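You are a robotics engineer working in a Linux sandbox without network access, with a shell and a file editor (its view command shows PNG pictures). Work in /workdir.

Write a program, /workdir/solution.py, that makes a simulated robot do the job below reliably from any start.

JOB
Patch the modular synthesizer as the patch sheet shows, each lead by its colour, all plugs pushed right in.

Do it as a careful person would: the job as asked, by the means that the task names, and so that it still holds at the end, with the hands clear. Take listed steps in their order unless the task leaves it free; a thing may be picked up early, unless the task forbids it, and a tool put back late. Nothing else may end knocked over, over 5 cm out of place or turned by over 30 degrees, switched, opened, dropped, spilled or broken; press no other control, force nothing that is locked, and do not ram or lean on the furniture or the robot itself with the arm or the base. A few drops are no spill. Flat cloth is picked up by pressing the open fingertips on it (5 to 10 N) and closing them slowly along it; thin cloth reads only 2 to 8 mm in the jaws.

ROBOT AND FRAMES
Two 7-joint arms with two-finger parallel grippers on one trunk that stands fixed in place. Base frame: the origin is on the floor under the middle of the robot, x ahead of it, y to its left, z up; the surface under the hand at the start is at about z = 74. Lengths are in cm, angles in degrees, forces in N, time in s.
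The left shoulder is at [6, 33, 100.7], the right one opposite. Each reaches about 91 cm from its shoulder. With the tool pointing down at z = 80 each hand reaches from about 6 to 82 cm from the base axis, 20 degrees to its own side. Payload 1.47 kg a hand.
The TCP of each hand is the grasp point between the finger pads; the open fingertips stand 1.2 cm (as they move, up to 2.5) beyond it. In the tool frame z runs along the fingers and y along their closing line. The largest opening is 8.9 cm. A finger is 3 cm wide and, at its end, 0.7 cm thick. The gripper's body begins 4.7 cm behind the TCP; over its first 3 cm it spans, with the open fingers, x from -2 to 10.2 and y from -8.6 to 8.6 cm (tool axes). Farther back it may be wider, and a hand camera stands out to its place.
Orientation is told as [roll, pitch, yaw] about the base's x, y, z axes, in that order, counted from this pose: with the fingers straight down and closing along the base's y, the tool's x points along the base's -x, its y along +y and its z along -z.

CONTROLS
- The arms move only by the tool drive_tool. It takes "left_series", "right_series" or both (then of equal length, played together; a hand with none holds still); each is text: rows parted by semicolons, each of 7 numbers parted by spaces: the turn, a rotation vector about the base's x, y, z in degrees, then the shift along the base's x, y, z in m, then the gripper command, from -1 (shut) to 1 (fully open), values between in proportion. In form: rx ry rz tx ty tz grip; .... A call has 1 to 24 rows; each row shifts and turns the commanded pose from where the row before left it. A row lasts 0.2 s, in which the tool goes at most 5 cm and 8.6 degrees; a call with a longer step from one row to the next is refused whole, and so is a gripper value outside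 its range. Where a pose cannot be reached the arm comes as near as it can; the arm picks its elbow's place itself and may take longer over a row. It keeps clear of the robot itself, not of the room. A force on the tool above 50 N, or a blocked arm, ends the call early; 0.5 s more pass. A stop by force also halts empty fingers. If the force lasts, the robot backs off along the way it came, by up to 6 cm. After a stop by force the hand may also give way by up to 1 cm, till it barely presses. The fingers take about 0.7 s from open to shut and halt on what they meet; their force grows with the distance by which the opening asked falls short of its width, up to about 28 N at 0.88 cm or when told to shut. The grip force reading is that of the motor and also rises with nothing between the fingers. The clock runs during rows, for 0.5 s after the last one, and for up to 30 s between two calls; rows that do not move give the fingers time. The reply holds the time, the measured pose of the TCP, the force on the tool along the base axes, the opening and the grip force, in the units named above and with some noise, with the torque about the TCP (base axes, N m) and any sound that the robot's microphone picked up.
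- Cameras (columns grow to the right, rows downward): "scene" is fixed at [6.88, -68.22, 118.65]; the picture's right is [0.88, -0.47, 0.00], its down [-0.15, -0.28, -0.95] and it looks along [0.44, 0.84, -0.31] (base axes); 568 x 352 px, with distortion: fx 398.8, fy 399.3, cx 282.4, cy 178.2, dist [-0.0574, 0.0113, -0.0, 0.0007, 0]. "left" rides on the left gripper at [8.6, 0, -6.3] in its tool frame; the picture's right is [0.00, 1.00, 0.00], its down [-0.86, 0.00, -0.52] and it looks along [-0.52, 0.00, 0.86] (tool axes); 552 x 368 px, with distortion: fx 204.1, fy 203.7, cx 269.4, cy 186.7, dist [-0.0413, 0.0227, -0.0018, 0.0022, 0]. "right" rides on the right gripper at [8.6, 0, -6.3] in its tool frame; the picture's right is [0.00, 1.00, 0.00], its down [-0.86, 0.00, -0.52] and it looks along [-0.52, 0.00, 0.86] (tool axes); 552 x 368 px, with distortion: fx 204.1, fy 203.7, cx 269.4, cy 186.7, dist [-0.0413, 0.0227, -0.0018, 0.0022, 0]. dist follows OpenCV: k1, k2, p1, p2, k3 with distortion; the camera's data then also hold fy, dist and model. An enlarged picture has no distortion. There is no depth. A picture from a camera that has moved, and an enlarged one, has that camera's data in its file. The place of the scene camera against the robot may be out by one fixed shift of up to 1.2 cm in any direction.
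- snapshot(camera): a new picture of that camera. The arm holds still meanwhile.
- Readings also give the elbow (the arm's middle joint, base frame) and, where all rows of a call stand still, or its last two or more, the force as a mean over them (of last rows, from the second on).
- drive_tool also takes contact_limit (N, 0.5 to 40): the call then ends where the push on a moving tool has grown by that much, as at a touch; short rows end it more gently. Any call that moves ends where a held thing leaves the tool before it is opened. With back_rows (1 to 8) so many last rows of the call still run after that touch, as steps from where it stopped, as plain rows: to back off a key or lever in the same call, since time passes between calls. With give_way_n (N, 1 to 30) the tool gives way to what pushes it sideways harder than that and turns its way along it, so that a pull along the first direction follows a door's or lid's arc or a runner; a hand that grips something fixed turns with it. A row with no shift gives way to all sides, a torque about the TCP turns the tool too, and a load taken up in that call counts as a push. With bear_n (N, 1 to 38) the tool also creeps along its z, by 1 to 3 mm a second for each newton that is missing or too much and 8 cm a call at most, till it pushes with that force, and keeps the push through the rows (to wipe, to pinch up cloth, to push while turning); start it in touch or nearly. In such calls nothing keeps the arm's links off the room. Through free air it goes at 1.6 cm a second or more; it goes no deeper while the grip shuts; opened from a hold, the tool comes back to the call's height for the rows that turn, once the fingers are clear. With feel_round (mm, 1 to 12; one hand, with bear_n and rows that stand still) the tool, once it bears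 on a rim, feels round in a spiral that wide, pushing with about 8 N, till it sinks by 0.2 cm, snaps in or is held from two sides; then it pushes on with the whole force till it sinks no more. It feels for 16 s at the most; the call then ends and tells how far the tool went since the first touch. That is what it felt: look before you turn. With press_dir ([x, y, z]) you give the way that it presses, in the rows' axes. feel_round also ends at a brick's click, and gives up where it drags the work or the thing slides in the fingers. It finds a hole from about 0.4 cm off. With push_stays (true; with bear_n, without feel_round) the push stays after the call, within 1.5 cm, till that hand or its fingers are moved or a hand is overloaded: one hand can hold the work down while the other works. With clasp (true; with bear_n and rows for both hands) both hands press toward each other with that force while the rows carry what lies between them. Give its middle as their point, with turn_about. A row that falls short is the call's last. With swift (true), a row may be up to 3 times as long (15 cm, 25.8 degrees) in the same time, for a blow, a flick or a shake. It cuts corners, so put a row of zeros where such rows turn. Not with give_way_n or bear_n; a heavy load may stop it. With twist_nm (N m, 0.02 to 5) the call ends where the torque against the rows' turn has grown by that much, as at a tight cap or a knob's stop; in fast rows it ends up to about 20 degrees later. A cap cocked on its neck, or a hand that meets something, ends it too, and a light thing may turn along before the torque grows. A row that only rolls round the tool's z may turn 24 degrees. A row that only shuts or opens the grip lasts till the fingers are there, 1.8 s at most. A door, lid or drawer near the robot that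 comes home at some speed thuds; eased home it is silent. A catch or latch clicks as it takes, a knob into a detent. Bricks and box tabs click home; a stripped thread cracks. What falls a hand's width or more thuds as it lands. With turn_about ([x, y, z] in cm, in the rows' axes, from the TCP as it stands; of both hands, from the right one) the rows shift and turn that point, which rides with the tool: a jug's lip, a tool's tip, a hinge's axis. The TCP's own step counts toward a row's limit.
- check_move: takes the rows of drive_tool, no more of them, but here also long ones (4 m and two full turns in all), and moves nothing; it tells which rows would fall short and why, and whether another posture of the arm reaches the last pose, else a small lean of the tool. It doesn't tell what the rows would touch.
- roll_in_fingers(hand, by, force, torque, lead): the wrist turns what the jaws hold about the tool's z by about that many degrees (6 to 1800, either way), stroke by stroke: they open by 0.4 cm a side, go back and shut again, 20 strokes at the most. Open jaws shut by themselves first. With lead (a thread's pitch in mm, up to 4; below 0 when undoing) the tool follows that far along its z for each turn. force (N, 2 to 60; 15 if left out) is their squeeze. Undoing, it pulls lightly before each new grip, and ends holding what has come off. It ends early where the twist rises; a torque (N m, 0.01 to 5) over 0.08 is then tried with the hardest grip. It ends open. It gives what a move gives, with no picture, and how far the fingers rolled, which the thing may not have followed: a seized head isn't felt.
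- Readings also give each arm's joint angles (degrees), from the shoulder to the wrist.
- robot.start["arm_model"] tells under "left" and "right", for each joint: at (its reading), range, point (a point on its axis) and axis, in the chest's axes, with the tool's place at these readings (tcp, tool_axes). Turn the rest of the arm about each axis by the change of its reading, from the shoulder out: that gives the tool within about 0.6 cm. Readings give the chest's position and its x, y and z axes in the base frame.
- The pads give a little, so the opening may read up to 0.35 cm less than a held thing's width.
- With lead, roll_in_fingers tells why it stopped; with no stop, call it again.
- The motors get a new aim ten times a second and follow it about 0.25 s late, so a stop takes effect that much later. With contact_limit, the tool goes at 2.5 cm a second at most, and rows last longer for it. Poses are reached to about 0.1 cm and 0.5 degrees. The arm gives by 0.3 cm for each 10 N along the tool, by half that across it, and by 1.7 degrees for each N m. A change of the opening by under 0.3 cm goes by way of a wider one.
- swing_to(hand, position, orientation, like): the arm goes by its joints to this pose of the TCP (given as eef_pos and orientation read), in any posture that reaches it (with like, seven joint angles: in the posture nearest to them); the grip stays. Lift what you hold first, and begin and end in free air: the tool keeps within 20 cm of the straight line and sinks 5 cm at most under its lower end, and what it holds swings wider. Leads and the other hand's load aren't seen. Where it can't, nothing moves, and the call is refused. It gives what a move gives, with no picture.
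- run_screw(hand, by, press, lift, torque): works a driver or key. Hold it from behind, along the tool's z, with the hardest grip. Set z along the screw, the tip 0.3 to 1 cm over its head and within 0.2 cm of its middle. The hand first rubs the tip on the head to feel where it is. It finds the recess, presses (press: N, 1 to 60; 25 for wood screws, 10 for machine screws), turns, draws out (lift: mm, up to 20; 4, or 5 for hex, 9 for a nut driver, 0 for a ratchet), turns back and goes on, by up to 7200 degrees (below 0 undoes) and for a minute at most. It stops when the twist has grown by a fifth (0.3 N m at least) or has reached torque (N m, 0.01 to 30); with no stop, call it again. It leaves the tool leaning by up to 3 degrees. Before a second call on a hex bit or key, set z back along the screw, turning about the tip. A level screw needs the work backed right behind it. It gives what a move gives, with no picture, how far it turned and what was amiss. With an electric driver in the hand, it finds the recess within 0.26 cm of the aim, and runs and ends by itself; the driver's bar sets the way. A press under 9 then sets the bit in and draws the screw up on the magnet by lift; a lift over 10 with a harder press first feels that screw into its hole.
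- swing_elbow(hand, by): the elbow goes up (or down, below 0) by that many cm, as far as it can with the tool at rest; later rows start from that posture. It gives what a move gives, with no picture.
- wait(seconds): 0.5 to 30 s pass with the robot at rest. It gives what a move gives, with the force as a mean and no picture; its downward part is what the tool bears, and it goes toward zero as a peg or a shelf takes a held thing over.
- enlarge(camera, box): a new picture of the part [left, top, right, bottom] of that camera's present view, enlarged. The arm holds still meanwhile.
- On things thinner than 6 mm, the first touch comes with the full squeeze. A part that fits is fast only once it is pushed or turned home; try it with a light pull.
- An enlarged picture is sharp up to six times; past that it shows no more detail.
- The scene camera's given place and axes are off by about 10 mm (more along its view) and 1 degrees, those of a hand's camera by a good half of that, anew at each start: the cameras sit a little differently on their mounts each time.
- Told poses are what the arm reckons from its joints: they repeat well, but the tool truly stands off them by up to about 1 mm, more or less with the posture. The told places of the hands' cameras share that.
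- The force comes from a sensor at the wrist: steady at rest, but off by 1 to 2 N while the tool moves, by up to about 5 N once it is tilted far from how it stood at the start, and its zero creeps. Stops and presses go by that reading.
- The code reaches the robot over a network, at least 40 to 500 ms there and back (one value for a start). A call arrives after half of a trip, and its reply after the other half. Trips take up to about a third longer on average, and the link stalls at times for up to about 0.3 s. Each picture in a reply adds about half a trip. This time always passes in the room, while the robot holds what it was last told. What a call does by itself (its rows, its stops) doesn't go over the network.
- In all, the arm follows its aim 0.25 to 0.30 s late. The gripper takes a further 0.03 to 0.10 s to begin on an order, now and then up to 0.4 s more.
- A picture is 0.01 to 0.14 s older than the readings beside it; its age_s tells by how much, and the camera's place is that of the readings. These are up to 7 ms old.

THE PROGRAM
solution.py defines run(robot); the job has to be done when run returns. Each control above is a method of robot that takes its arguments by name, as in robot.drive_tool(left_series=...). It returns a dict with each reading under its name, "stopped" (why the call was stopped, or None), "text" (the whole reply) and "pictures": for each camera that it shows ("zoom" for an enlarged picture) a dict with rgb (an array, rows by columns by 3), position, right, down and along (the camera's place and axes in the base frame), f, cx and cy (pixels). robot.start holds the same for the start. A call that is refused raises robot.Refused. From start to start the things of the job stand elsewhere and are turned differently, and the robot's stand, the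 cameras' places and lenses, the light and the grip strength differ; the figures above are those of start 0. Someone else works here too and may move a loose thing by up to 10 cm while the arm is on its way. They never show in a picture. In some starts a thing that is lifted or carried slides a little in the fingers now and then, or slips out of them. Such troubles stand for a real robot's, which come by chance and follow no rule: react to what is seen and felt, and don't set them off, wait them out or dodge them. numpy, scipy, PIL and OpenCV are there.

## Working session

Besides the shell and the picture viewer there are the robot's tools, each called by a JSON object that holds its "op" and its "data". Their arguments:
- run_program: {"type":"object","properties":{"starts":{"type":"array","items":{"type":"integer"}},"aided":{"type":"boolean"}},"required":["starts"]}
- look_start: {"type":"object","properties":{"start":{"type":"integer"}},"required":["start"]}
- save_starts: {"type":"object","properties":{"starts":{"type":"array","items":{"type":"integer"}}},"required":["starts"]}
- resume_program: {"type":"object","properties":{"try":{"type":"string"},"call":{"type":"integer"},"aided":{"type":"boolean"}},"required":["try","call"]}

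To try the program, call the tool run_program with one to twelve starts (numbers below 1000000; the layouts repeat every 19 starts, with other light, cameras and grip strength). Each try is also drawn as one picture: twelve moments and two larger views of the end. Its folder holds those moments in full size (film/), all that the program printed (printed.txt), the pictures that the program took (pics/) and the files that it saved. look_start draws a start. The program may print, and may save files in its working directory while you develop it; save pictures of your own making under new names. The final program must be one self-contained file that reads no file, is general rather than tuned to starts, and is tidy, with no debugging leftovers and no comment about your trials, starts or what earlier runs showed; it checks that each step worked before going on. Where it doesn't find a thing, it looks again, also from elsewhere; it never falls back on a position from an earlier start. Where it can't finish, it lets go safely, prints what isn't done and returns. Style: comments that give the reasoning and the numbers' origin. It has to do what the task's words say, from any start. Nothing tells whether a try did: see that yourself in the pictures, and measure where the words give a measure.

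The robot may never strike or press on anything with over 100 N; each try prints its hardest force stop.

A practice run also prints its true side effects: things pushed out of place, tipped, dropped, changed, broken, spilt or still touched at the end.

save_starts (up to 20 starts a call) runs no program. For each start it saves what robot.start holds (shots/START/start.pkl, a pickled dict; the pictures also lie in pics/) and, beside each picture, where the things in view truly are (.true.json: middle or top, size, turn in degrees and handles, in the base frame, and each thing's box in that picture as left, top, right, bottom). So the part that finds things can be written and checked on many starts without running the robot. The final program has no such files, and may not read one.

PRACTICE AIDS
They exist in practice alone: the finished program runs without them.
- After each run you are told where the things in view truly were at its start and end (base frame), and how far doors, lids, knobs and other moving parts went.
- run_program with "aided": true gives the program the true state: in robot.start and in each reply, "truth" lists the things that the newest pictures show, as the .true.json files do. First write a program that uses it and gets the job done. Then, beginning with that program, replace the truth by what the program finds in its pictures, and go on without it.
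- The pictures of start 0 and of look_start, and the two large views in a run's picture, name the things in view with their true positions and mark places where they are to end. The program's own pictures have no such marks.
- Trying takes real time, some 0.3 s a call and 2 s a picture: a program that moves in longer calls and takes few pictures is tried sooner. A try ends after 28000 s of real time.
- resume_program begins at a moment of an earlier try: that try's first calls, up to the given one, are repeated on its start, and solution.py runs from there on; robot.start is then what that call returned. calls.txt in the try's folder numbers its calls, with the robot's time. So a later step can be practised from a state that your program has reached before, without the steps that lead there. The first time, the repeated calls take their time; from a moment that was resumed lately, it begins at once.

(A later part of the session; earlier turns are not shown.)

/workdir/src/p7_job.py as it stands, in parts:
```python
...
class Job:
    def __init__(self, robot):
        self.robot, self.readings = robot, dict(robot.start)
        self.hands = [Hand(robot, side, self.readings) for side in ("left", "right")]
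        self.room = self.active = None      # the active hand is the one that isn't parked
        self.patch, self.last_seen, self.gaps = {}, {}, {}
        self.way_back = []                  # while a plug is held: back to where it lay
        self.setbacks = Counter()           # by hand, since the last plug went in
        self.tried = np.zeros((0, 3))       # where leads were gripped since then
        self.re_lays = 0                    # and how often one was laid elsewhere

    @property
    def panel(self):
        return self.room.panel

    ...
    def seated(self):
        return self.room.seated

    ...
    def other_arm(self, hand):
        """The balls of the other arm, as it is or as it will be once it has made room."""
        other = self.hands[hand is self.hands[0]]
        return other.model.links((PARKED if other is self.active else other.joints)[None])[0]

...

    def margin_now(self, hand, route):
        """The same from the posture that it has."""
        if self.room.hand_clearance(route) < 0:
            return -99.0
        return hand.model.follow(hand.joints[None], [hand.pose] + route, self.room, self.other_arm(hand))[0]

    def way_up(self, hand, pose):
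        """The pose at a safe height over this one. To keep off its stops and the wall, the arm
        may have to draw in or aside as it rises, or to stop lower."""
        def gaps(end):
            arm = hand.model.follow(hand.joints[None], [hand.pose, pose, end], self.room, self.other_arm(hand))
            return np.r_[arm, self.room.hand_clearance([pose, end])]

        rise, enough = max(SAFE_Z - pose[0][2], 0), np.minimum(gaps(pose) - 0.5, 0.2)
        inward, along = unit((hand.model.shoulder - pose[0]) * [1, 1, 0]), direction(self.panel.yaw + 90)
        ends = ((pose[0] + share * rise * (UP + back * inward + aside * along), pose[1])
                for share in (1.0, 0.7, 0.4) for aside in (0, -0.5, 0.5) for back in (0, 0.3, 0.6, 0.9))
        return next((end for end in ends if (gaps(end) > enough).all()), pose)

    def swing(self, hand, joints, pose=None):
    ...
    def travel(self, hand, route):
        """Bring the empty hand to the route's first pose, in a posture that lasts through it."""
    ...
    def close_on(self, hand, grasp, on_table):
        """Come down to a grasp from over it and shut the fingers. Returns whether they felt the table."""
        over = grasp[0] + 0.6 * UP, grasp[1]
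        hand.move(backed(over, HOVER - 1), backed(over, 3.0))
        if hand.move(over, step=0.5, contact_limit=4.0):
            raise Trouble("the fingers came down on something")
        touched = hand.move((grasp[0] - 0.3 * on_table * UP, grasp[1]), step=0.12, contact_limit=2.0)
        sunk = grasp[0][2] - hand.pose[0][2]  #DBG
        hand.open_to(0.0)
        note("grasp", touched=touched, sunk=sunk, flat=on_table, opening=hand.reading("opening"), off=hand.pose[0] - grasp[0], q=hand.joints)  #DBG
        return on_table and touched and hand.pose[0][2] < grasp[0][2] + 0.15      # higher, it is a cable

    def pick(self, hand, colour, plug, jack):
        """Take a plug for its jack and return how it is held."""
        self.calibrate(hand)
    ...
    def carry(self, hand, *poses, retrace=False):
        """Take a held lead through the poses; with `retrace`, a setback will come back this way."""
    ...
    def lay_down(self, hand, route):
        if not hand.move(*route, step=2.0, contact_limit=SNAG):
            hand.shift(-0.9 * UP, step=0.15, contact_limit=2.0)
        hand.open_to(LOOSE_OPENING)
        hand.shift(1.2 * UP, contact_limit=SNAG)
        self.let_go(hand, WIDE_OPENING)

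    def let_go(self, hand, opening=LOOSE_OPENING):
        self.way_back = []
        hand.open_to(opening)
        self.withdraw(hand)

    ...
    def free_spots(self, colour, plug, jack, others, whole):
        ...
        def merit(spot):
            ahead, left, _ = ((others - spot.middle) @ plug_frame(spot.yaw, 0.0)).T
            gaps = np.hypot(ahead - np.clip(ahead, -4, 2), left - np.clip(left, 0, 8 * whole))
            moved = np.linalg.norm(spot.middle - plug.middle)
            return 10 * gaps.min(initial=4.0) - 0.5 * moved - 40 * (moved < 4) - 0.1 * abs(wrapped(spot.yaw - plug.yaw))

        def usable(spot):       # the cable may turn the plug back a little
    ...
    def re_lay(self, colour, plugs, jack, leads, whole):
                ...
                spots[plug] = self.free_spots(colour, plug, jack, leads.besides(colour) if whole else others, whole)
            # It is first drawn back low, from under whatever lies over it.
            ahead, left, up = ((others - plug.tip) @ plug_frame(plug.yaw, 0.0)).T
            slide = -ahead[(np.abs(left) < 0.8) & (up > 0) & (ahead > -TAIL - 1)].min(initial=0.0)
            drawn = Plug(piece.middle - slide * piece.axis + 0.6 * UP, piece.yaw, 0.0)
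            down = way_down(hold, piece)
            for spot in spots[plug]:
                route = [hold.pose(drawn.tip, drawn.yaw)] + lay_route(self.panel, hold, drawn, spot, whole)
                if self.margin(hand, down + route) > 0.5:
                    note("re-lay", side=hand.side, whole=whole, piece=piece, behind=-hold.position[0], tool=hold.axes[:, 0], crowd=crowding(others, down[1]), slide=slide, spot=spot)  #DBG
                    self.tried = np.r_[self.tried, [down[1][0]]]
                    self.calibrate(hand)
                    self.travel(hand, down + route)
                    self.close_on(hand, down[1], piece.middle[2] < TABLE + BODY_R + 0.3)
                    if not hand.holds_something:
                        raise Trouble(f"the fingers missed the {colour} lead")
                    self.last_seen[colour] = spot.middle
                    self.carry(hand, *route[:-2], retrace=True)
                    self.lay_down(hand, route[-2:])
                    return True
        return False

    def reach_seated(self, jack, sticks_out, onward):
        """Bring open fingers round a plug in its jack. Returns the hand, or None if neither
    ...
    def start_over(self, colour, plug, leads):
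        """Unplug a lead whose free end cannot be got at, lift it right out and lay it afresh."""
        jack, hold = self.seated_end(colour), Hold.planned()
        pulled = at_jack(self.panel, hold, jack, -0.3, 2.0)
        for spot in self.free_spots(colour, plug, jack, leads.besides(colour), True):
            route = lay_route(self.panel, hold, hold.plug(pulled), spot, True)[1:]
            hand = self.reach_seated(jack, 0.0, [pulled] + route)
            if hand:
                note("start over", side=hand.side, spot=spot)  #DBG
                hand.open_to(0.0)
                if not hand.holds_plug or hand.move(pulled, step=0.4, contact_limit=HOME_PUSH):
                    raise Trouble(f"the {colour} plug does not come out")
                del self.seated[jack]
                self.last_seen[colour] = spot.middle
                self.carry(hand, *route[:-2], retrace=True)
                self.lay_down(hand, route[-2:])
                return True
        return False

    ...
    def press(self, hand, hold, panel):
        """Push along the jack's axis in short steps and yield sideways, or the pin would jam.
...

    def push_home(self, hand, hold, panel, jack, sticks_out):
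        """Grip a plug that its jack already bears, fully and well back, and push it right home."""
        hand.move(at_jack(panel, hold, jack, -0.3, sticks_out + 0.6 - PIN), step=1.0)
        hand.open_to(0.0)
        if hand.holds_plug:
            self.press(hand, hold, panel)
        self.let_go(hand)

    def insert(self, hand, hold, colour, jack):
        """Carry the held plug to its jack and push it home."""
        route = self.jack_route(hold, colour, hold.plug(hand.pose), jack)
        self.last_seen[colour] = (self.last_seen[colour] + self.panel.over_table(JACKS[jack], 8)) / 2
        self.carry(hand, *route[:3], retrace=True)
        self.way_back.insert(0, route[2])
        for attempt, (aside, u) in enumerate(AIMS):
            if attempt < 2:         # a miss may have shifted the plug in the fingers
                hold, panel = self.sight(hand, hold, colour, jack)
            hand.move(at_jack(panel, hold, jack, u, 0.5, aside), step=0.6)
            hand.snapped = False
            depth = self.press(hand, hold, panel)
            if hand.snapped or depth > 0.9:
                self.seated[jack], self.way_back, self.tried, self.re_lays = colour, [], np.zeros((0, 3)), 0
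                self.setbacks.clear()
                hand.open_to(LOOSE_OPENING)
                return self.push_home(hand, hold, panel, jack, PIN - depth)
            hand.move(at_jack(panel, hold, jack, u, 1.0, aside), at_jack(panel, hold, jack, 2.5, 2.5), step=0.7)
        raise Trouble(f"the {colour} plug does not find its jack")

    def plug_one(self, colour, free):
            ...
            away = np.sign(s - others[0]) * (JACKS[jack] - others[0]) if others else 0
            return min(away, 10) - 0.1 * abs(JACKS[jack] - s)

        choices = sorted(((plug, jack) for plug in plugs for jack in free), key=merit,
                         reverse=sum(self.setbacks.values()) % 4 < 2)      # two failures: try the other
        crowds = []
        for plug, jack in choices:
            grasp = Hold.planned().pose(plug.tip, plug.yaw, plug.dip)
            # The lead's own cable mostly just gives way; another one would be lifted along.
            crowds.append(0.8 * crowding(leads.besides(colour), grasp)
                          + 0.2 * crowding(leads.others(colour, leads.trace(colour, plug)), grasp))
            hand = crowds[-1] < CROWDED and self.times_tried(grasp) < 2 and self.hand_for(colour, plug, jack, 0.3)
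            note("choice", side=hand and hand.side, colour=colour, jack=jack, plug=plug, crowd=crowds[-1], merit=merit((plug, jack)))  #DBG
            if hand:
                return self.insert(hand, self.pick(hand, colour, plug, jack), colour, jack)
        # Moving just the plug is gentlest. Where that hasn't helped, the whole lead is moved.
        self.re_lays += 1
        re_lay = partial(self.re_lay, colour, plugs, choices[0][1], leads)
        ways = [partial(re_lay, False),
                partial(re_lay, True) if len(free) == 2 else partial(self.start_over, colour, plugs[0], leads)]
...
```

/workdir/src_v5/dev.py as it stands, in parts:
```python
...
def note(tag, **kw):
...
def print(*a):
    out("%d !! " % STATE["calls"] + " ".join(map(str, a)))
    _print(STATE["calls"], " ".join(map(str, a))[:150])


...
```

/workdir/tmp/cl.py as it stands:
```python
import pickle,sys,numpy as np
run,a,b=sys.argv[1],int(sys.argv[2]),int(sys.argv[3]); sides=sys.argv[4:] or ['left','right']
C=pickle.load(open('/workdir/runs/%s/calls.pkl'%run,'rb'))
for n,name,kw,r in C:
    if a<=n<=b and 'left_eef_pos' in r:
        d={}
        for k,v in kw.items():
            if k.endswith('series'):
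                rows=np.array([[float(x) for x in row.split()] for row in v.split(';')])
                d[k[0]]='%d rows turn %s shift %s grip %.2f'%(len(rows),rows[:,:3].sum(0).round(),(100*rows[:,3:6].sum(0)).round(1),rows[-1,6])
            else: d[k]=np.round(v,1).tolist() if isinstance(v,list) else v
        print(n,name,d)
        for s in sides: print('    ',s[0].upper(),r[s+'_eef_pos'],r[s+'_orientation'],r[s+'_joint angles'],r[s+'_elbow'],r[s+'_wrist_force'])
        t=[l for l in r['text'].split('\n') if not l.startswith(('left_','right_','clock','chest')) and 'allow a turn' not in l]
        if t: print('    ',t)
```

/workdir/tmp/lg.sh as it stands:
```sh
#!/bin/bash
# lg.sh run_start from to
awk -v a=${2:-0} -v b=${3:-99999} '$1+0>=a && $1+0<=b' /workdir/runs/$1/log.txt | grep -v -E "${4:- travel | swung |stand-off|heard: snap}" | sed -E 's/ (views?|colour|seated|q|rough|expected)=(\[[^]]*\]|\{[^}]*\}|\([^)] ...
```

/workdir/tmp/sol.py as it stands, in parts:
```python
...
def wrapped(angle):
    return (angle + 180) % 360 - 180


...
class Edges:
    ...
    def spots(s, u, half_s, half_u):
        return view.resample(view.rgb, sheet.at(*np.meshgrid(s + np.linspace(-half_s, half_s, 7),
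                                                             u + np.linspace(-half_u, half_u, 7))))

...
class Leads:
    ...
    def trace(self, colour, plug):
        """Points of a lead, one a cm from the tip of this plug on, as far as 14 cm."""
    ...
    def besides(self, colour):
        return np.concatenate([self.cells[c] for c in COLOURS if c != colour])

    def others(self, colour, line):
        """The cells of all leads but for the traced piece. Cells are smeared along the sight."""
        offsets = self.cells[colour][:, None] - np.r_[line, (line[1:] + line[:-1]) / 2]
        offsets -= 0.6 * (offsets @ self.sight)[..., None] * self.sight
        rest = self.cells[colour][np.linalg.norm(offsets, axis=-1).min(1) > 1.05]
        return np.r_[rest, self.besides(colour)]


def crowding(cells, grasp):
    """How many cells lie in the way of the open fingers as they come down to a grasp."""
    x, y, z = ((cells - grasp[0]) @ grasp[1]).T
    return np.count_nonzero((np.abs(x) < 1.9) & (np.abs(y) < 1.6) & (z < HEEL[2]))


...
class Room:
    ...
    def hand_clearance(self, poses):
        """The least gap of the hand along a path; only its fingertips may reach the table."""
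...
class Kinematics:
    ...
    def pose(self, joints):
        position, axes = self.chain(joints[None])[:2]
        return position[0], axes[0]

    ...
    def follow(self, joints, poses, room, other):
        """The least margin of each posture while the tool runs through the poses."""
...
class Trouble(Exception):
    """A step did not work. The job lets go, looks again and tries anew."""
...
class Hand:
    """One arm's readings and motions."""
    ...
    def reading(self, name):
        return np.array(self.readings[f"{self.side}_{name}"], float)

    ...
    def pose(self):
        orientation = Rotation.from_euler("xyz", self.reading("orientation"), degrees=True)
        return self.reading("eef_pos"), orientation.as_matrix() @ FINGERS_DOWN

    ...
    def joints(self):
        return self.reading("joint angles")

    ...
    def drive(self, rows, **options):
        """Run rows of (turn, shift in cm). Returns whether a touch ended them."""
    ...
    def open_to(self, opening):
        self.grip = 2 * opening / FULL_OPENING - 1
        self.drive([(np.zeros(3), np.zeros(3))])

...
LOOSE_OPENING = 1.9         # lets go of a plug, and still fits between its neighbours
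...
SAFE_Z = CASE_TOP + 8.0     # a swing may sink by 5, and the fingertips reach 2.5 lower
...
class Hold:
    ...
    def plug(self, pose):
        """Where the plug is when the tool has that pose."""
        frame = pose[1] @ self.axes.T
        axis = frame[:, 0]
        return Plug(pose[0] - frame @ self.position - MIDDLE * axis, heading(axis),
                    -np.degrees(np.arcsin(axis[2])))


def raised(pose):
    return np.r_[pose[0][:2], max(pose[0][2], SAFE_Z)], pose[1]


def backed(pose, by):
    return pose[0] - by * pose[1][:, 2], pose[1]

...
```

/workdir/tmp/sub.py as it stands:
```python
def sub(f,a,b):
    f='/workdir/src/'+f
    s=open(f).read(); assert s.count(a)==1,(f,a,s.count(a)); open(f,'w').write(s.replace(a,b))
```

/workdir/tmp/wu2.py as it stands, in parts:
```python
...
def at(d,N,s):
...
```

```bash
cd /workdir && python3 - <<'E'
import sys; sys.path.insert(0,'tmp')
from sub import sub
sub('p7_job.py','''    def margin_now(self, hand, route):
        """The same from the posture that it has."""
        if self.room.hand_clearance(route) < 0:
            return -99.0
        return hand.model.follow(hand.joints[None], [hand.pose] + route, self.room, self.other_arm(hand))[0]
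''','''    def gaps_now(self, hand, route):
        """From the posture that it has: the arm's margin, and the hand's clearance."""
        error = hand.model.pose(hand.joints)[0] - hand.pose[0]      # a stretched arm magnifies the model's
        poses = [(position + error, axes) for position, axes in [hand.pose] + route]
        return np.r_[hand.model.follow(hand.joints[None], poses, self.room, self.other_arm(hand)),
                     self.room.hand_clearance(route)]

    def margin_now(self, hand, route):
        margin, clearance = self.gaps_now(hand, route)
        return margin if clearance >= 0 else -99.0
''')
sub('p7_job.py','''        def gaps(end):
            arm = hand.model.follow(hand.joints[None], [hand.pose, pose, end], self.room, self.other_arm(hand))
            return np.r_[arm, self.room.hand_clearance([pose, end])]

        rise, enough = max(SAFE_Z - pose[0][2], 0), np.minimum(gaps(pose) - 0.5, 0.2)
''','''        rise, enough = max(SAFE_Z - pose[0][2], 0), np.minimum(self.gaps_now(hand, [pose]) - 0.5, 0.2)
''')
sub('p7_job.py','''                for share in (1.0, 0.7, 0.4) for aside in (0, -0.5, 0.5) for back in (0, 0.3, 0.6, 0.9))
        return next((end for end in ends if (gaps(end) > enough).all()), pose)
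''','''                for share in (1.0, 0.7, 0.4) for aside in (0, -0.5, 0.5, -1, 1) for back in (0, 0.3, 0.6, 0.9))
        return next((end for end in ends if (self.gaps_now(hand, [pose, end]) > enough).all()), pose)
''')
E
python3 build.py lib; python3 tmp/wu.py | awk '{print}' | grep -v -E "\[-3\. +-?[12]\. +0\.\] was \[-[45]"; python3 - <<'E'
import sys; sys.path.insert(0,'/workdir/tmp')
from wu2 import *
job,h=at('036_start218',307,'left'); print(h.model.pose(h.joints)[0]-h.pose[0], job.gaps_now(h,[h.pose]), job.gaps_now(h,[backed(h.pose,4.)]))
E
```

```text
392 0.10260486602783203
027_start17 167 left [-5.  4.  0.] was [-8.  6.  0.]
027_start3 69 left [0. 0. 0.] was [-4.  2.  0.]
027_start3 396 left [-8. 12.  0.] was [-8. 13. -0.]
031_start100 648 left [0. 0. 0.] was [ 0.  0. -5.]
031_start101 422 left [0. 8. 0.] was [-8. 13. -0.]
031_start107 70 left [-6.  1.  0.] was [-10.   2.  -0.]
031_start98 404 left [0. 0. 0.] was [  0.   0. -10.]
036_start215 611 left [0. 8. 0.] was [-8. 13.  0.]
036_start218 307 left [0. 0. 0.] was [ 0.  0. -9.]
036_start218 308 left [0. 0. 0.] was [ 0.  0. -8.]
036_start218 309 left [0. 0. 0.] was [-0.  0. -6.]
036_start219 90 left [-6.  2.  0.] was [-5.  1.  0.]
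036_start220 1043 left [ -3. -16.   0.] was [-0. -0. -7.]
[-0.02 -0.02  0.  ] [2.47 0.17] [-3.64  0.9 ]
```

```bash
cd /workdir && python3 - <<'E'
import sys; sys.path.insert(0,'tmp')
from sub import sub
sub('p7_job.py','''        error = hand.model.pose(hand.joints)[0] - hand.pose[0]      # a stretched arm magnifies the model's
        poses = [(position + error, axes) for position, axes in [hand.pose] + route]
        return np.r_[hand.model.follow(hand.joints[None], poses, self.room, self.other_arm(hand)),
''','''        return np.r_[hand.model.follow(hand.joints[None], [hand.pose] + route, self.room, self.other_arm(hand)),
''')
# routes that end low must leave a way up
sub('p7_job.py','''                if self.margin(hand, down + route) > 0.5:
''','''                there_and_up = down + route + [raised(route[-1])]
                if self.margin(hand, there_and_up) > 0.5:
''')
sub('p7_job.py','''                    self.travel(hand, down + route)
''','''                    self.travel(hand, there_and_up)
''')
sub('p7_job.py','''            hand = self.reach_seated(jack, 0.0, [pulled] + route)
''','''            hand = self.reach_seated(jack, 0.0, [pulled] + route + [raised(route[-1])])
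''')
# memory of spots
sub('p7_job.py','''        self.re_lays = 0                    # and how often one was laid elsewhere
''','''        self.re_lays = 0                    # and how often one was laid elsewhere
        self.spots = []                     # all places where a plug has been laid
''')
sub('p7_job.py','''            moved = np.linalg.norm(spot.middle - plug.middle)
            return 10 * gaps.min(initial=4.0) - 0.5 * moved - 40 * (moved < 4) - 0.1 * abs(wrapped(spot.yaw - plug.yaw))
''','''            moved, *from_earlier = (np.linalg.norm(spot.middle - old.middle) for old in [plug] + self.spots)
            return (10 * gaps.min(initial=4.0) - 0.5 * moved - 0.1 * abs(wrapped(spot.yaw - plug.yaw))
                    - 40 * (moved < 4) - 15 * sum(cm < 4 for cm in from_earlier))
''')
E
grep -n "last_seen\[colour\] = spot.middle" -A3 src/p7_job.py; grep -n "def crowding" -A14 src/p4_plugs.py; grep -n "def others" -B22 -A12 src/p4_plugs.py
```

```text
409:                    self.last_seen[colour] = spot.middle
410-                    self.carry(hand, *route[:-2], retrace=True)
411-                    self.lay_down(hand, route[-2:])
412-                    return True
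--
443:                self.last_seen[colour] = spot.middle
444-                self.carry(hand, *route[:-2], retrace=True)
445-                self.lay_down(hand, route[-2:])
446-                return True
188:def crowding(cells, grasp):
189-    """How many cells lie in the way of the open fingers as they come down to a grasp."""
190-    x, y, z = ((cells - grasp[0]) @ grasp[1]).T
191-    return np.count_nonzero((np.abs(x) < 1.9) & (np.abs(y) < 1.6) & (z < HEEL[2]))
192-
193-
194-def stick_out(view, colour, panel, jack):
195-    """How far a plug stands out from its home in a jack, or None if it is not in it."""
196-    rows = np.array([(n, s) for n in np.arange(-0.3, PIN, 0.04) for s in np.linspace(-0.1, 0.1, 5)])
197-    scores = outline_scores(view, cv2.GaussianBlur(tint(view.rgb, colour), (0, 0), 1.0),
198-                            panel.at(JACKS[jack] + rows[:, 1], 0, MIDDLE - PIN + rows[:, 0]),
199-                            np.tile(-panel.normal, (len(rows), 1)), 0.12)
200-    return rows[scores.argmax(), 0] if scores.max() > 0.35 else None
201-
202-
158-
159-        def showing(point):
160-            return zip(*[pair for pair in zip(self.views, images) if self.room.shows(pair[0], point)])
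161-
162-        return plugs_at(self.grid[likely], thick[likely], showing, [-20, 0, 20, 45, 70])
163-
164-    def trace(self, colour, plug):
165-        """Points of a lead, one a cm from the tip of this plug on, as far as 14 cm."""
166-        line, way = [plug.tip - d * plug.axis for d in range(6)], -plug.axis
167-        while len(line) < 15:
168-            offsets = self.cells[colour] - line[-1]
169-            distances = np.linalg.norm(offsets, axis=1)
170-            ahead = (distances > 0.9) & (distances < 2.2) & (offsets @ way > 0.75 * distances)
171-            if ahead.sum() < 3:
172-                break
173-            way = unit(offsets[ahead].mean(0))
174-            line.append(line[-1] + way)
175-        return np.array(line)
176-
177-    def besides(self, colour):
178-        return np.concatenate([self.cells[c] for c in COLOURS if c != colour])
179-
180:    def others(self, colour, line):
181-        """The cells of all leads but for the traced piece. Cells are smeared along the sight."""
182-        offsets = self.cells[colour][:, None] - np.r_[line, (line[1:] + line[:-1]) / 2]
183-        offsets -= 0.6 * (offsets @ self.sight)[..., None] * self.sight
184-        rest = self.cells[colour][np.linalg.norm(offsets, axis=-1).min(1) > 1.05]
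185-        return np.r_[rest, self.besides(colour)]
186-
187-
188-def crowding(cells, grasp):
189-    """How many cells lie in the way of the open fingers as they come down to a grasp."""
190-    x, y, z = ((cells - grasp[0]) @ grasp[1]).T
191-    return np.count_nonzero((np.abs(x) < 1.9) & (np.abs(y) < 1.6) & (z < HEEL[2]))
192-
```

```bash
cd /workdir && python3 - <<'E'
import sys; sys.path.insert(0,'tmp')
from sub import sub
sub('p7_job.py','''                    self.last_seen[colour] = spot.middle
                    self.carry(hand, *route[:-2], retrace=True)
                    self.lay_down(hand, route[-2:])
''','''                    self.lay_at(hand, colour, spot, route)
''')
sub('p7_job.py','''                self.last_seen[colour] = spot.middle
                self.carry(hand, *route[:-2], retrace=True)
                self.lay_down(hand, route[-2:])
''','''                self.lay_at(hand, colour, spot, route)
''')
sub('p7_job.py','''    def let_go(self, hand, opening=LOOSE_OPENING):
''','''    def lay_at(self, hand, colour, spot, route):
        self.last_seen[colour] = spot.middle
        self.spots.append(spot)
        self.carry(hand, *route[:-2], retrace=True)
        self.lay_down(hand, route[-2:])

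    def let_go(self, hand, opening=LOOSE_OPENING):
''')
sub('p7_job.py','''    def push_home(self, hand, hold, panel, jack, sticks_out):
''','''    def bears_pull(self, hand, panel, zero):
        """Whether the jack holds the plug against a light pull, raised by about 2.5 N a step."""
        for _ in range(6):
            hand.drive([(np.zeros(3), 0.08 * panel.normal)])
            note("pull", force=panel.axes @ (hand.reading("wrist_force") - zero))  #DBG
            if (zero - hand.reading("wrist_force")) @ panel.normal > 2.5:
                return True
        return False

    def push_home(self, hand, hold, panel, jack, sticks_out):
''')
sub('p7_job.py','''        hand.open_to(0.0)
        if hand.holds_plug:
            self.press(hand, hold, panel)
''','''        hand.open_to(0.0)
        if not hand.holds_something:
            raise Trouble(f"the {self.seated.pop(jack)} plug has not stayed in its jack")
        if hand.holds_plug:
            self.press(hand, hold, panel)
''')
sub('p7_job.py','''            hand.snapped = False
            depth = self.press(hand, hold, panel)
            if hand.snapped or depth > 0.9:
''','''            hand.snapped, zero = False, hand.reading("wrist_force")
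            depth = self.press(hand, hold, panel)
            # The snap may go unheard, and a plug that slid back in the fingers only seems to be deep.
            if hand.snapped or (depth > 0.7 and self.bears_pull(hand, panel, zero)):
''')
sub('p7_job.py','''            # The lead's own cable mostly just gives way; another one would be lifted along.
            crowds.append(0.8 * crowding(leads.besides(colour), grasp)
                          + 0.2 * crowding(leads.others(colour, leads.trace(colour, plug)), grasp))
''','''            # Another lead would be lifted along. The plug's own cable mostly just gives way.
            foreign = crowding(leads.besides(colour), grasp)
            own = crowding(leads.others(colour, leads.trace(colour, plug)), grasp) - foreign
            crowds.append(foreign + 0.2 * own * (self.re_lays < 2))
''')
E
cat src/dev.py; cat build.py
```

```text
# ---- development only
import pickle, traceback
LOG, STATE = [], {"calls": 0, "truth": None, "clock": 0}
np.set_printoptions(precision=2, suppress=True, linewidth=200)


class Spy:
    def __init__(self, robot):
        self.robot, self.start, self.Refused = robot, robot.start, robot.Refused

    def __getattr__(self, name):
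        def call(**kw):
            STATE["calls"] += 1
            reply = getattr(self.robot, name)(**kw)
            STATE["clock"] = reply.get("clock", STATE["clock"])
            CALLS.append((STATE["calls"], name, kw, {k: v for k, v in reply.items() if k not in ("pictures", "truth")}))
            for k, p in (reply.get("pictures") or {}).items():
                p["file"] = "%03d_%s" % (STATE["calls"], k)
                p["truth"] = [t for t in reply.get("truth") or [] if "plug" in t["name"] or "knob" in t["name"]]
            heard = [l for l in reply.get("text", "").split("\n") if l.startswith("heard")]
            if heard:
                out("      %d %s" % (STATE["calls"], heard))
            return reply
        return call


TXT, CALLS = [], []


def out(line):
    TXT.append(line)


def plain(v):
    if isinstance(v, View):
        return {"view": {k: x for k, x in v.picture.items() if k != "rgb"}, "eye": v.eye, "axes": v.axes}
    if isinstance(v, Plug):
        return {"plug": (v.middle, v.yaw, v.dip, v.score)}
    if isinstance(v, Board):
        return {"board": dict(v.__dict__)}
    if isinstance(v, list):
        return [plain(x) for x in v]
    return v


def brief(v):
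    if isinstance(v, View):
        return v.picture.get("file", "?")
    if isinstance(v, Plug):
        return "(%.2f %.2f %.2f y%.1f d%.1f s%.2f)" % (*v.middle, v.yaw, v.dip, v.score)
    if isinstance(v, Board):
        return "B"
    if isinstance(v, list):
        return "[" + " ".join(brief(x) for x in v) + "]"
    if isinstance(v, float):
        return "%.2f" % v
    return str(v).replace("\n", "")


def note(tag, **kw):
    LOG.append((tag, STATE["calls"], {k: plain(v) for k, v in kw.items()}))
    line = "%d t%.0f %s " % (STATE["calls"], STATE["clock"], tag) + " ".join("%s=%s" % (k, brief(v)) for k, v in kw.items() if k not in ("pose", "panel", "poses", "leads", "line", "others"))
    view = kw.get("view") or (kw.get("views") or [None])[-1]
    if view is not None and "colour" in kw and view.picture.get("truth"):
        line += " TRUE " + " ".join("%s y%.0f d%.0f" % (np.array(t["centre"]) - 0.2 * direction(t.get("yaw", 0) + 90), wrapped(t.get("yaw", 0) + 90), 90 - t.get("tilt", 90)) for t in view.picture["truth"] if t["name"].startswith(kw["colour"]))
    out(line)


_print, _run = print, run


def print(*a):
    out("%d !! " % STATE["calls"] + " ".join(map(str, a)))
    _print(STATE["calls"], " ".join(map(str, a))[:150])


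def run(robot):
    try:
        pickle.dump(dict(robot.start), open("start.pkl", "wb"))
        _run(Spy(robot))
    except Exception:
        out(traceback.format_exc())
        _print(traceback.format_exc()[-700:])
    finally:
        out("total calls %d" % STATE["calls"])
        pickle.dump(LOG, open("log.pkl", "wb"))
        pickle.dump(CALLS, open("calls.pkl", "wb"))
        open("log.txt", "w").write("\n".join(TXT) + "\n")
import sys,glob,re
mode=sys.argv[1]
txt=''.join(open(f).read() for f in sorted(glob.glob('src/p[0-9]*.py')))
if mode=='final':
    txt=''.join(l for l in txt.splitlines(True) if '#DBG' not in l)
    open('solution.py','w').write(txt)
else:
    open('tmp/sol.py','w').write(txt)
    if mode=='dev': open('solution.py','w').write(txt+open('src/dev.py').read()+(open(sys.argv[2]).read() if len(sys.argv)>2 else ''))
```

```bash
cd /workdir && cat > tmp/deaf.py <<'E'

Hand.snapped = property(lambda self: False, lambda self, v: None)
E
python3 build.py dev tmp/deaf.py
```

```text
(no output)
```

{"op": "run_program", "data": {"starts": [228,229], "aided": true}}

```text
start 228: the program ran to its end; ended at 674 s after 454 calls; force stops 0; side effects: none; picture: runs/037_start228/film.png
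truly, at the start (base frame, cm): yellow synth lead middle [41.3, 40.5, 74.3]; yellow mini plug middle [48.0, 46.1, 74.5], turned -66.0 degrees; yellow mini plug middle [50.9, 42.5, 74.5], turned -66.0 degrees; red synth lead middle [32.0, 13.6, 74.3]; red mini plug middle [41.1, 17.2, 74.5], turned -81.0 degrees; red mini plug middle [40.6, 12.7, 74.5], turned -81.0 degrees; blue synth lead middle [30.7, 1.6, 74.3]; blue mini plug middle [39.2, 3.2, 74.5], turned -94.0 degrees; blue mini plug middle [40.1, -1.2, 74.5], turned -94.0 degrees; green synth lead middle [42.2, -18.5, 74.3]; green mini plug middle [51.9, -19.5, 74.5], turned -109.0 degrees; green mini plug middle [49.4, -23.3, 74.5], turned -109.0 degrees; amplifier offset knob middle [51.7, -1.0, 85.9], turned to 25.0 degrees (shut -140.0, open 140.0); amplifier gain knob middle [51.8, 3.2, 85.9], turned to -40.0 degrees (shut -140.0, open 140.0); envelope decay knob middle [52.0, 8.6, 85.9], turned to 70.0 degrees (shut -140.0, open 140.0); lfo rate knob middle [52.6, 29.6, 85.9], turned to -40.0 degrees (shut -140.0, open 140.0)
truly, at the end (base frame, cm): yellow synth lead middle [43.6, 21.5, 79.3]; yellow mini plug middle [49.3, 16.2, 80.6], turned -76.0 degrees; yellow mini plug middle [49.6, 28.2, 80.6], turned -92.0 degrees; red synth lead middle [40.9, 21.3, 81.3]; red mini plug middle [49.5, 22.2, 80.6], turned -93.0 degrees; red mini plug middle [49.4, 19.2, 80.6], turned -116.0 degrees; blue synth lead middle [40.9, 9.8, 80.5]; blue mini plug middle [49.2, 13.2, 80.6], turned -92.0 degrees; blue mini plug middle [48.9, 4.2, 80.6], turned -108.0 degrees; green synth lead middle [41.5, 6.1, 81.0]; green mini plug middle [48.8, 1.2, 80.6], turned -92.0 degrees; green mini plug middle [49.0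, 7.2, 80.6], turned -116.0 degrees; lfo rate knob middle [52.6, 29.6, 85.9], turned to -40.0 degrees (shut -140.0, open 140.0); oscillator tune knob middle [52.4, 23.6, 85.9], turned to 25.0 degrees (shut -140.0, open 140.0); filter frequency knob middle [52.3, 18.2, 85.9], turned to -40.0 degrees (shut -140.0, open 140.0); filter resonance knob middle [52.1, 14.0, 85.9], turned to 25.0 degrees (shut -140.0, open 140.0)
truly, parts that move: amplifier offset knob turns from -140 (shut) to 140 (open) degrees: 25 at the start, 25 to 25 on the way, 25 at the end; amplifier gain knob turns from -140 (shut) to 140 (open) degrees: -40 at the start, -40 to -40 on the way, -40 at the end; envelope decay knob turns from -140 (shut) to 140 (open) degrees: 70 at the start, 70 to 70 on the way, 70 at the end; lfo rate knob turns from -140 (shut) to 140 (open) degrees: -40 at the start, -40 to -40 on the way, -40 at the end; filter resonance knob turns from -140 (shut) to 140 (open) degrees: 25 at the start, 25 to 25 on the way, 25 at the end; oscillator tune knob turns from -140 (shut) to 140 (open) degrees: 25 at the start, 25 to 25 on the way, 25 at the end; filter frequency knob turns from -140 (shut) to 140 (open) degrees: -40 at the start, -40 to -40 on the way, -40 at the end
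454 in: 8 worst 0.10
454 All plugs are right in.

start 229: the program ran to its end; ended at 951 s after 512 calls; force stops 1, the hardest at 50 N; side effects: none; picture: runs/037_start229/film.png
truly, at the start (base frame, cm): yellow synth lead middle [40.0, 33.4, 74.4]; yellow mini plug middle [46.2, 39.4, 74.5], turned -62.0 degrees; yellow mini plug middle [49.4, 36.2, 74.5], turned -62.0 degrees; red synth lead middle [37.9, 30.6, 74.3]; red mini plug middle [46.5, 26.0, 74.6], turned -128.0 degrees; red mini plug middle [43.5, 24.1, 74.5], turned -126.0 degrees; blue synth lead middle [33.2, -9.4, 74.3]; blue mini plug middle [41.8, -8.1, 74.5], turned -97.0 degrees; blue mini plug middle [42.4, -12.6, 74.5], turned -97.0 degrees; green synth lead middle [27.1, -17.4, 74.3]; green mini plug middle [36.9, -16.9, 74.5], turned -100.0 degrees; green mini plug middle [35.0, -21.1, 74.5], turned -100.0 degrees; lfo rate knob middle [51.4, 15.6, 85.9], turned to -40.0 degrees (shut -140.0, open 140.0); oscillator tune knob middle [51.8, 9.6, 85.9], turned to 25.0 degrees (shut -140.0, open 140.0); envelope decay knob middle [53.0, -5.4, 85.9], turned to 70.0 degrees (shut -140.0, open 140.0); amplifier gain knob middle [53.4, -10.8, 85.9], turned to -40.0 degrees (shut -140.0, open 140.0)
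truly, at the end (base frame, cm): yellow synth lead middle [42.2, 6.8, 80.7]; yellow mini plug middle [49.5, 1.9, 80.6], turned -81.0 degrees; yellow mini plug middle [48.6, 13.8, 80.6], turned -86.0 degrees; red synth lead middle [42.6, 7.6, 84.8]; red mini plug middle [49.3, 4.9, 80.6], turned 33.0 degrees; red mini plug middle [49.1, 7.9, 80.6], turned -81.0 degrees; blue synth lead middle [41.8, -5.4, 80.9]; blue mini plug middle [49.8, -1.1, 80.6], turned -88.0 degrees; blue mini plug middle [50.5, -10.1, 80.6], turned -113.0 degrees; green synth lead middle [41.9, -10.6, 81.4]; green mini plug middle [50.2, -7.1, 80.6], turned -81.0 degrees; green mini plug middle [50.7, -13.1, 80.6], turned -102.0 degrees; lfo rate knob middle [51.4, 15.6, 85.9], turned to -40.0 degrees (shut -140.0, open 140.0); amplifier offset knob middle [53.8, -15.0, 85.9], turned to 25.0 degrees (shut -140.0, open 140.0); oscillator tune knob middle [51.8, 9.6, 85.9], turned to 25.0 degrees (shut -140.0, open 140.0); microphone clip middle [41.5, -38.0, 76.6], turned -90.0 degrees
truly, parts that move: lfo rate knob turns from -140 (shut) to 140 (open) degrees: -40 at the start, -40 to -40 on the way, -40 at the end; oscillator tune knob turns from -140 (shut) to 140 (open) degrees: 25 at the start, 25 to 25 on the way, 25 at the end; envelope decay knob turns from -140 (shut) to 140 (open) degrees: 70 at the start, 70 to 70 on the way, 70 at the end; amplifier gain knob turns from -140 (shut) to 140 (open) degrees: -40 at the start, -40 to -40 on the way, -40 at the end; filter resonance knob turns from -140 (shut) to 140 (open) degrees: 25 at the start, 25 to 25 on the way, 25 at the end; amplifier offset knob turns from -140 (shut) to 140 (open) degrees: 25 at the start, 25 to 25 on the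 way, 25 at the end; filter frequency knob turns from -140 (shut) to 140 (open) degrees: -40 at the start, -40 to -40 on the way, -40 at the end
137 Setback: the fingers came down on something.
153 Setback: stopped in row 2 (left hand): the force on the tool passed its limit at 50 N (the readings are from after the stop); the commanded pose is no
512 in: 8 worst 0.10
512 All plugs are right in.
```

```bash
cd /workdir; grep -h " pull " runs/037_start228/log.txt | head -14; echo; W=230 bash tmp/lg.sh 037_start229 110 200 ' pull |swung|stand-off'; python3 tmp/cl.py 037_start229 133 158 left | cut -c1-260
```

```text
59 t91 pull force=[ 0.17 -2.19 -1.97]
60 t92 pull force=[ 1.3 -1.7 -4.3]
113 t179 pull force=[ 2.03 -2.34  0.1 ]
114 t179 pull force=[ 2.24 -2.29  0.22]
115 t180 pull force=[ 2.05 -2.11 -2.65]
162 t244 pull force=[ 0.4  -2.42 -1.2 ]
163 t245 pull force=[ 0.92 -2.31 -3.91]
209 t314 pull force=[ 0.21 -1.86 -0.5 ]
210 t315 pull force=[ 1.02 -1.99 -3.88]
258 t390 pull force=[ 0.49 -1.21  2.73]
259 t391 pull force=[ 0.89 -1.97 -1.23]
260 t392 pull force=[ 1.31 -2.38 -4.5 ]
309 t462 pull force=[ 1.52 -1.24  3.78]
310 t463 pull force=[ 2.15 -1.03  1.33]

112 t198 press trace=..1.00:-1,1,7 1.16:-1,1,8 1.45:-1,1,7 1.49:-2,1,11 1.51:-3,2,16 snapped=False rest=[ 0.98 -0.61 4.31]
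124 t212 press trace=0.71:0,0,0 0.71:-2,1,5 0.72:-2,1,10 0.73:-3,2,15 snapped=False rest=[ 0.58 -0.78 4.2 ]
126 t221 travel side=left margin=3.00 direct=3.00 joints=[ 20.2 11.4 17.5 100.9 -3.8 68.3 -137.6]
132 t228 survey point=[42.6 24.77 74.42] plugs=[(42.12 18.29 74.55 y79.0 d0.3 s0.76) (40.51 19.62 74.78 y105.6 d0.9 s0.73)] TRUE [40.46 20.1 74.6 ] y-79 d3 [42.24 18.8 74.5 ] y-102 d0
132 t228 choice side=None jack=3 plug=(42.12 18.29 74.55 y79.0 d0.3 s0.76) crowd=2.00 merit=8.64
132 t228 choice side=None jack=4 plug=(42.12 18.29 74.55 y79.0 d0.3 s0.76) crowd=2.00 merit=8.34
132 t228 choice side=None jack=3 plug=(40.51 19.62 74.78 y105.6 d0.9 s0.73) crowd=3.40 merit=-15.12
132 t228 choice side=None jack=4 plug=(40.51 19.62 74.78 y105.6 d0.9 s0.73) crowd=3.40 merit=-18.42
132 t228 re-lay side=left whole=False piece=(40.51 19.62 74.53 y105.6 d0.0 s1.00) behind=2.00 tool=[ 1. -0. -0.] crowd=11 slide=-0.00 spot=(39.96 23.73 74.53 y34.4 d0.0 s1.00)
132 t228 travel side=left margin=3.00 direct=-2.44 joints=[ 19.8 -21.5 10.7 140.3 -1.3 54.2 -144.9]
137 !! Setback: the fingers came down on something.
140 t260 travel side=left margin=3.00 direct=3.00 joints=[ -8.4 -44.7 10.3 122.2 7.7 101.5 -117.9]
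146 t268 survey point=[41.31 18.96 74.67] plugs=[(42.18 18.25 74.62 y79.1 d0.9 s0.76) (40.45 19.57 74.70 y108.1 d0.2 s0.75)] TRUE [40.36 20.09 74.6 ] y-77 d3 [42.34 18.8 74.5 ] y-101 d0
146 t268 choice side=None jack=3 plug=(42.18 18.25 74.62 y79.1 d0.9 s0.76) crowd=1.60 merit=8.64
146 t268 choice side=None jack=4 plug=(42.18 18.25 74.62 y79.1 d0.9 s0.76) crowd=1.60 merit=8.34
146 t268 choice side=None jack=3 plug=(40.45 19.57 74.70 y108.1 d0.2 s0.75) crowd=3.40 merit=-15.06
146 t268 choice side=None jack=4 plug=(40.45 19.57 74.70 y108.1 d0.2 s0.75) crowd=3.40 merit=-18.36
146 t268 re-lay side=left whole=True piece=(42.85 19.73 74.53 y78.2 d0.0 s1.00) behind=12.00 tool=[-1. 0. 0.] crowd=0 slide=-0.00 spot=(39.96 23.73 74.53 y34.4 d0.0 s1.00)
146 t268 travel side=left margin=1.69 direct=1.05 joints=[ 14.1 -17.8 23.8 135.5 1.9 55.2 -139.5]
151 t283 grasp touched=True sunk=-0.06 flat=True opening=0.24 off=[-0.02 0.05 0.06]
153 !! Setback: stopped in row 2 (left hand): the force on the tool passed its limit at 50 N (the readings are from after the stop); the commanded pose is now the measured one.
161 t308 travel side=left margin=3.00 direct=3.00 joints=[ -8.7 -44.4 10.3 122. 7.8 101.7 -118.3]
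167 t316 survey point=[39.96 23.73 74.53] plugs=[(40.64 19.46 74.71 y126.4 d-8.5 s0.89) (43.24 18.58 74.57 y91.0 d-6.3 s0.82)] TRUE [40.39 19.87 74.6 ] y-57 d3 [43.31 19. 74.5 ] y-92 d0
167 t316 choice side=False jack=4 plug=(40.64 19.46 74.71 y126.4 d-8.5 s0.89) crowd=6.00 merit=-18.64
167 t316 choice side=False jack=3 plug=(40.64 19.46 74.71 y126.4 d-8.5 s0.89) crowd=6.00 merit=-15.34
167 t316 choice side=False jack=4 plug=(43.24 18.58 74.57 y91.0 d-6.3 s0.82) crowd=27.00 merit=8.31
167 t316 choice side=False jack=3 plug=(43.24 18.58 74.57 y91.0 d-6.3 s0.82) crowd=27.00 merit=8.61
167 t316 re-lay side=left whole=True piece=(42.96 18.71 74.53 y88.4 d0.0 s1.00) behind=12.00 tool=[-1. 0. 0.] crowd=0 slide=-0.00 spot=(37.42 17.52 74.53 y34.4 d0.0 s1.00)
167 t316 travel side=left margin=3.00 direct=3.00 joints=[ 20.2 -25.5 13.4 143.1 1.1 55.4 -143.5]
172 t333 grasp touched=True sunk=-0.05 flat=True opening=0.24 off=[ 0.03 -0.04 0.05]
185 t394 travel side=left margin=3.00 direct=3.00 joints=[ 30.6 -31.4 8.6 143. 5.1 68.4 -109.7]
187 t397 travel side=left margin=1.34 direct=0.42 joints=[ 28.9 -4.4 -9.3 120.9 5.3 76.1 -157.6]
195 t406 survey point=[28.62 26.51 74.46] plugs=[(31.08 20.30 74.60 y110.6 d-7.2 s0.94) (28.69 26.52 74.49 y87.7 d1.1 s0.94)] TRUE [28.71 27. 74.5 ] y-92 d0 [31.06 20.31 74.5 ] y108 d0
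195 t406 choice side=left jack=4 plug=(28.69 26.52 74.49 y87.7 d1.1 s0.94) crowd=0.00 merit=-22.01
195 t406 travel side=left margin=3.00 direct=0.69 joints=[ 20.8 -38.3 30.2 147.9 13.2 62.3 -135.5]
133 drive_tool {'l': '1 rows turn [0. 0. 0.] shift [0.  0.  1.8] grip -0.48'}
     L [39.68, 14.48, 98.17] [0.3, -8.1, 4.4] [20.0, -22.3, 10.3, 138.0, -1.0, 57.5, -145.3] [-0.31, 34.3, 129.78] [0.4, 0.4, 0.0]
134 swing_to {'hand': 'left', 'position': [40.3, 20.4, 98.2], 'orientation': [0.0, 0.0, -74.4], 'like': [-1.9, -22.2, 19.7, 135.0, 8.0, 66.2, 118.7]}
     L [40.24, 20.38, 98.21] [0.0, 0.1, -74.2] [-2.4, -22.2, 20.1, 135.0, 8.1, 66.3, 118.9] [-0.41, 30.9, 129.7] [0.1, -0.3, 0.3]
135 drive_tool {'l': '4 rows turn [-0. -0. -0.] shift [  0.1   0.  -12.7] grip -0.48'}
     L [40.33, 20.36, 85.47] [0.0, 0.1, -74.7] [-3.1, -10.3, 23.6, 147.5, 6.1, 42.2, 120.9] [5.62, 30.89, 130.39] [0.1, 0.3, -0.3]
136 drive_tool {'l': '3 rows turn [-0. -0.  0.] shift [-0.   0.  -5.4] grip -0.48'}
     L [40.29, 20.4, 80.08] [0.0, 0.0, -74.7] [-4.2, -1.4, 24.5, 150.2, 1.1, 31.0, 124.7] [10.21, 31.1, 130.11] [0.5, -0.2, 0.1]
137 drive_tool {'l': '6 rows turn [0. 0. 0.] shift [ 0. -0. -3.] grip -0.48', 'contact_limit': 4.0}
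     L [40.3, 20.42, 77.57] [0.2, -0.1, -74.3] [-4.2, 3.6, 23.8, 150.8, -3.5, 25.7, 128.5] [12.82, 31.41, 129.6] [0.0, -0.6, 0.9]
     ["stopped in row 6 (left hand): the force on the tool changed by as much as was asked; the commanded pose now lies on the row's line, as far along as the tool got"]
138 drive_tool {'l': '11 rows turn [0. 0. 0.] shift [-0.   0.  20.6] grip -0.48', 'contact_limit': 5.0}
     L [40.26, 20.41, 98.21] [0.2, -0.1, -74.2] [-2.4, -22.4, 20.1, 135.2, 8.2, 66.0, 118.8] [-0.49, 30.9, 129.7] [0.2, 0.1, -0.3]
139 drive_tool {'l': '1 rows turn [0. 0. 0.] shift [0. 0. 0.] grip -0.48'}
     L [40.24, 20.4, 98.18] [0.2, 0.0, -74.2] [-2.4, -22.4, 20.1, 135.2, 8.2, 66.0, 118.8] [-0.49, 30.9, 129.7] [0.1, -0.2, -0.1]
140 swing_to {'hand': 'left', 'position': [29.1, 28.2, 115.1], 'orientation': [-0.4, 0.2, 61.5], 'like': [-12.0, -45.0, 12.0, 122.0, 9.0, 102.0, -120.0]}
     L [29.07, 28.12, 115.15] [-0.6, 0.1, 61.5] [-8.4, -44.7, 10.3, 122.2, 7.7, 101.5, -117.9] [-10.59, 29.6, 125.18] [0.1, -0.2, -0.2]
141 drive_tool {'l': '10 rows turn [ -7.  13. -57.] shift [ 17.   -8.8 -18.8] grip -0.48'}
     L [46.07, 19.33, 96.37] [0.1, 14.2, 4.2] [4.7, 2.1, 11.7, 113.4, 4.6, 77.9, -160.9] [12.1, 31.4, 129.78] [-0.3, -0.7, -0.2]
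143 drive_tool {'l': '4 rows turn [  2. -22.   0.] shift [-9.3  9.3  0.2] grip -0.48'}
     L [36.74, 28.68, 96.59] [-0.1, -8.2, 4.6] [2.3, -39.2, 6.1, 152.9, 2.6, 58.1, -169.3] [-8.49, 32.99, 126.7] [0.2, 0.0, -0.2]
145 drive_tool {'l': '6 rows turn [ 0.  0. -0.] shift [  1.6 -20.   -0. ] grip -0.48'}
     L [38.39, 8.66, 96.6] [0.3, -7.9, 4.2] [14.1, -17.8, 23.8, 135.5, 1.9, 55.2, -139.5] [1.2, 32.01, 130.1] [0.1, 0.3, -0.2]
147 drive_tool {'l': '15 rows turn [-6.  6. 74.] shift [  2.6   2.1 -11.1] grip -0.48'}
     L [41.01, 10.81, 85.44] [0.0, -0.3, 78.1] [0.7, -0.6, 31.8, 137.8, 0.0, 42.8, -69.5] [10.1, 30.21, 130.01] [0.1, 0.1, -0.3]
148 drive_tool {'l': '3 rows turn [-0.  0.  0.] shift [-0.  -0.1 -5.4] grip -0.48'}
     L [40.94, 10.65, 80.13] [0.0, 0.2, 78.6] [1.4, 7.7, 30.6, 140.1, -6.8, 33.4, -63.9] [14.31, 30.09, 129.09] [0.1, -0.5, 0.3]
149 drive_tool {'l': '7 rows turn [ 0. -0. -0.] shift [ 0.   0.1 -3. ] grip -0.48', 'contact_limit': 4.0}
     L [40.96, 10.78, 77.07] [-0.1, 0.2, 78.1] [2.9, 13.0, 28.2, 140.6, -12.6, 28.4, -60.4] [17.0, 29.99, 128.2] [-0.1, -0.1, 0.0]
150 drive_tool {'l': '8 rows turn [0. 0. 0.] shift [ 0.  -0.1 -0.9] grip -0.48', 'contact_limit': 2.0}
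     L [40.95, 10.77, 76.55] [-0.1, -0.3, 78.1] [3.7, 14.0, 27.4, 140.3, -14.4, 27.9, -58.8] [17.39, 29.82, 128.01] [-0.2, -0.5, 0.2]
     ["stopped in row 7 (left hand): the force on the tool changed by as much as was asked; the commanded pose now lies on the row's line, as far along as the tool got"]
151 drive_tool {'l': '1 rows turn [0. 0. 0.] shift [0. 0. 0.] grip -1.00'}
     L [40.94, 10.77, 76.55] [-0.1, -0.3, 78.1] [3.7, 14.0, 27.4, 140.3, -14.4, 27.9, -58.7] [17.39, 29.82, 128.01] [0.0, -0.4, -0.2]
152 drive_tool {'l': '1 rows turn [-0.  0.  0.] shift [ 0.  -0.   0.5] grip -1.00', 'contact_limit': 5.0}
     L [40.89, 10.67, 77.05] [-0.1, 0.2, 78.1] [3.0, 13.1, 28.3, 140.5, -12.6, 28.3, -60.2] [16.98, 29.9, 128.18] [-0.2, -0.1, -0.4]
153 drive_tool {'l': '4 rows turn [0. 0. 0.] shift [-0.5 -2.9  5.9] grip -1.00', 'contact_limit': 5.0}
     L [40.9, 9.47, 79.43] [-0.2, 0.2, 78.0] [2.9, 9.9, 30.4, 139.1, -9.1, 32.3, -61.4] [15.4, 29.9, 128.8] [0.1, -0.4, -0.3]
     ['stops so far: 1, the hardest at 50 N', 'stopped in row 2 (left hand): the force on the tool passed its limit at 50 N (the readings are from after the stop); the commanded pose is now the measured one']
154 drive_tool {'l': '3 rows turn [ 1. -0.  0.] shift [ 0.   1.3 -2.3] grip -1.00', 'contact_limit': 5.0}
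     L [40.9, 10.82, 77.06] [-0.3, -0.3, 78.1] [3.3, 12.9, 27.9, 140.7, -13.4, 28.4, -59.5] [16.91, 29.9, 128.2] [-0.2, -0.2, -0.1]
     ['stops so far: 1, the hardest at 50 N']
155 drive_tool {'l': '7 rows turn [0. 0. 0.] shift [ 0.   0.  -0.9] grip -1.00', 'contact_limit': 2.0}
     L [40.93, 10.78, 76.5] [-0.3, -0.2, 78.1] [3.8, 14.0, 27.3, 140.6, -14.6, 27.5, -58.6] [17.42, 29.81, 127.99] [0.3, -0.3, 0.1]
     ['stops so far: 1, the hardest at 50 N', "stopped in row 7 (left hand): the force on the tool changed by as much as was asked; the commanded pose now lies on the row's line, as far along as the tool got"]
156 drive_tool {'l': '1 rows turn [0. 0. 0.] shift [0. 0. 0.] grip -0.57'}
     L [40.96, 10.78, 76.55] [-0.3, -0.2, 78.1] [3.7, 13.9, 27.4, 140.6, -14.5, 27.6, -58.7] [17.42, 29.81, 127.99] [0.8, 0.0, 1.5]
     ['stops so far: 1, the hardest at 50 N']
157 drive_tool {'l': '1 rows turn [0. 0. 0.] shift [0.  0.  1.2] grip -0.57', 'contact_limit': 5.0}
     L [40.88, 10.8, 77.69] [-0.3, -0.3, 78.1] [2.9, 11.8, 28.6, 140.7, -12.2, 29.3, -60.3] [16.3, 29.99, 128.42] [0.1, -0.1, -0.5]
     ['stops so far: 1, the hardest at 50 N']
158 drive_tool {'l': '1 rows turn [0. 0. 0.] shift [0. 0. 0.] grip 0.35'}
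     L [40.88, 10.8, 77.67] [-0.3, -0.2, 78.1] [2.9, 11.8, 28.5, 140.7, -12.2, 29.3, -60.3] [16.39, 30.01, 128.42] [-0.2, -0.1, -0.4]
     ['stops so far: 1, the hardest at 50 N']
```

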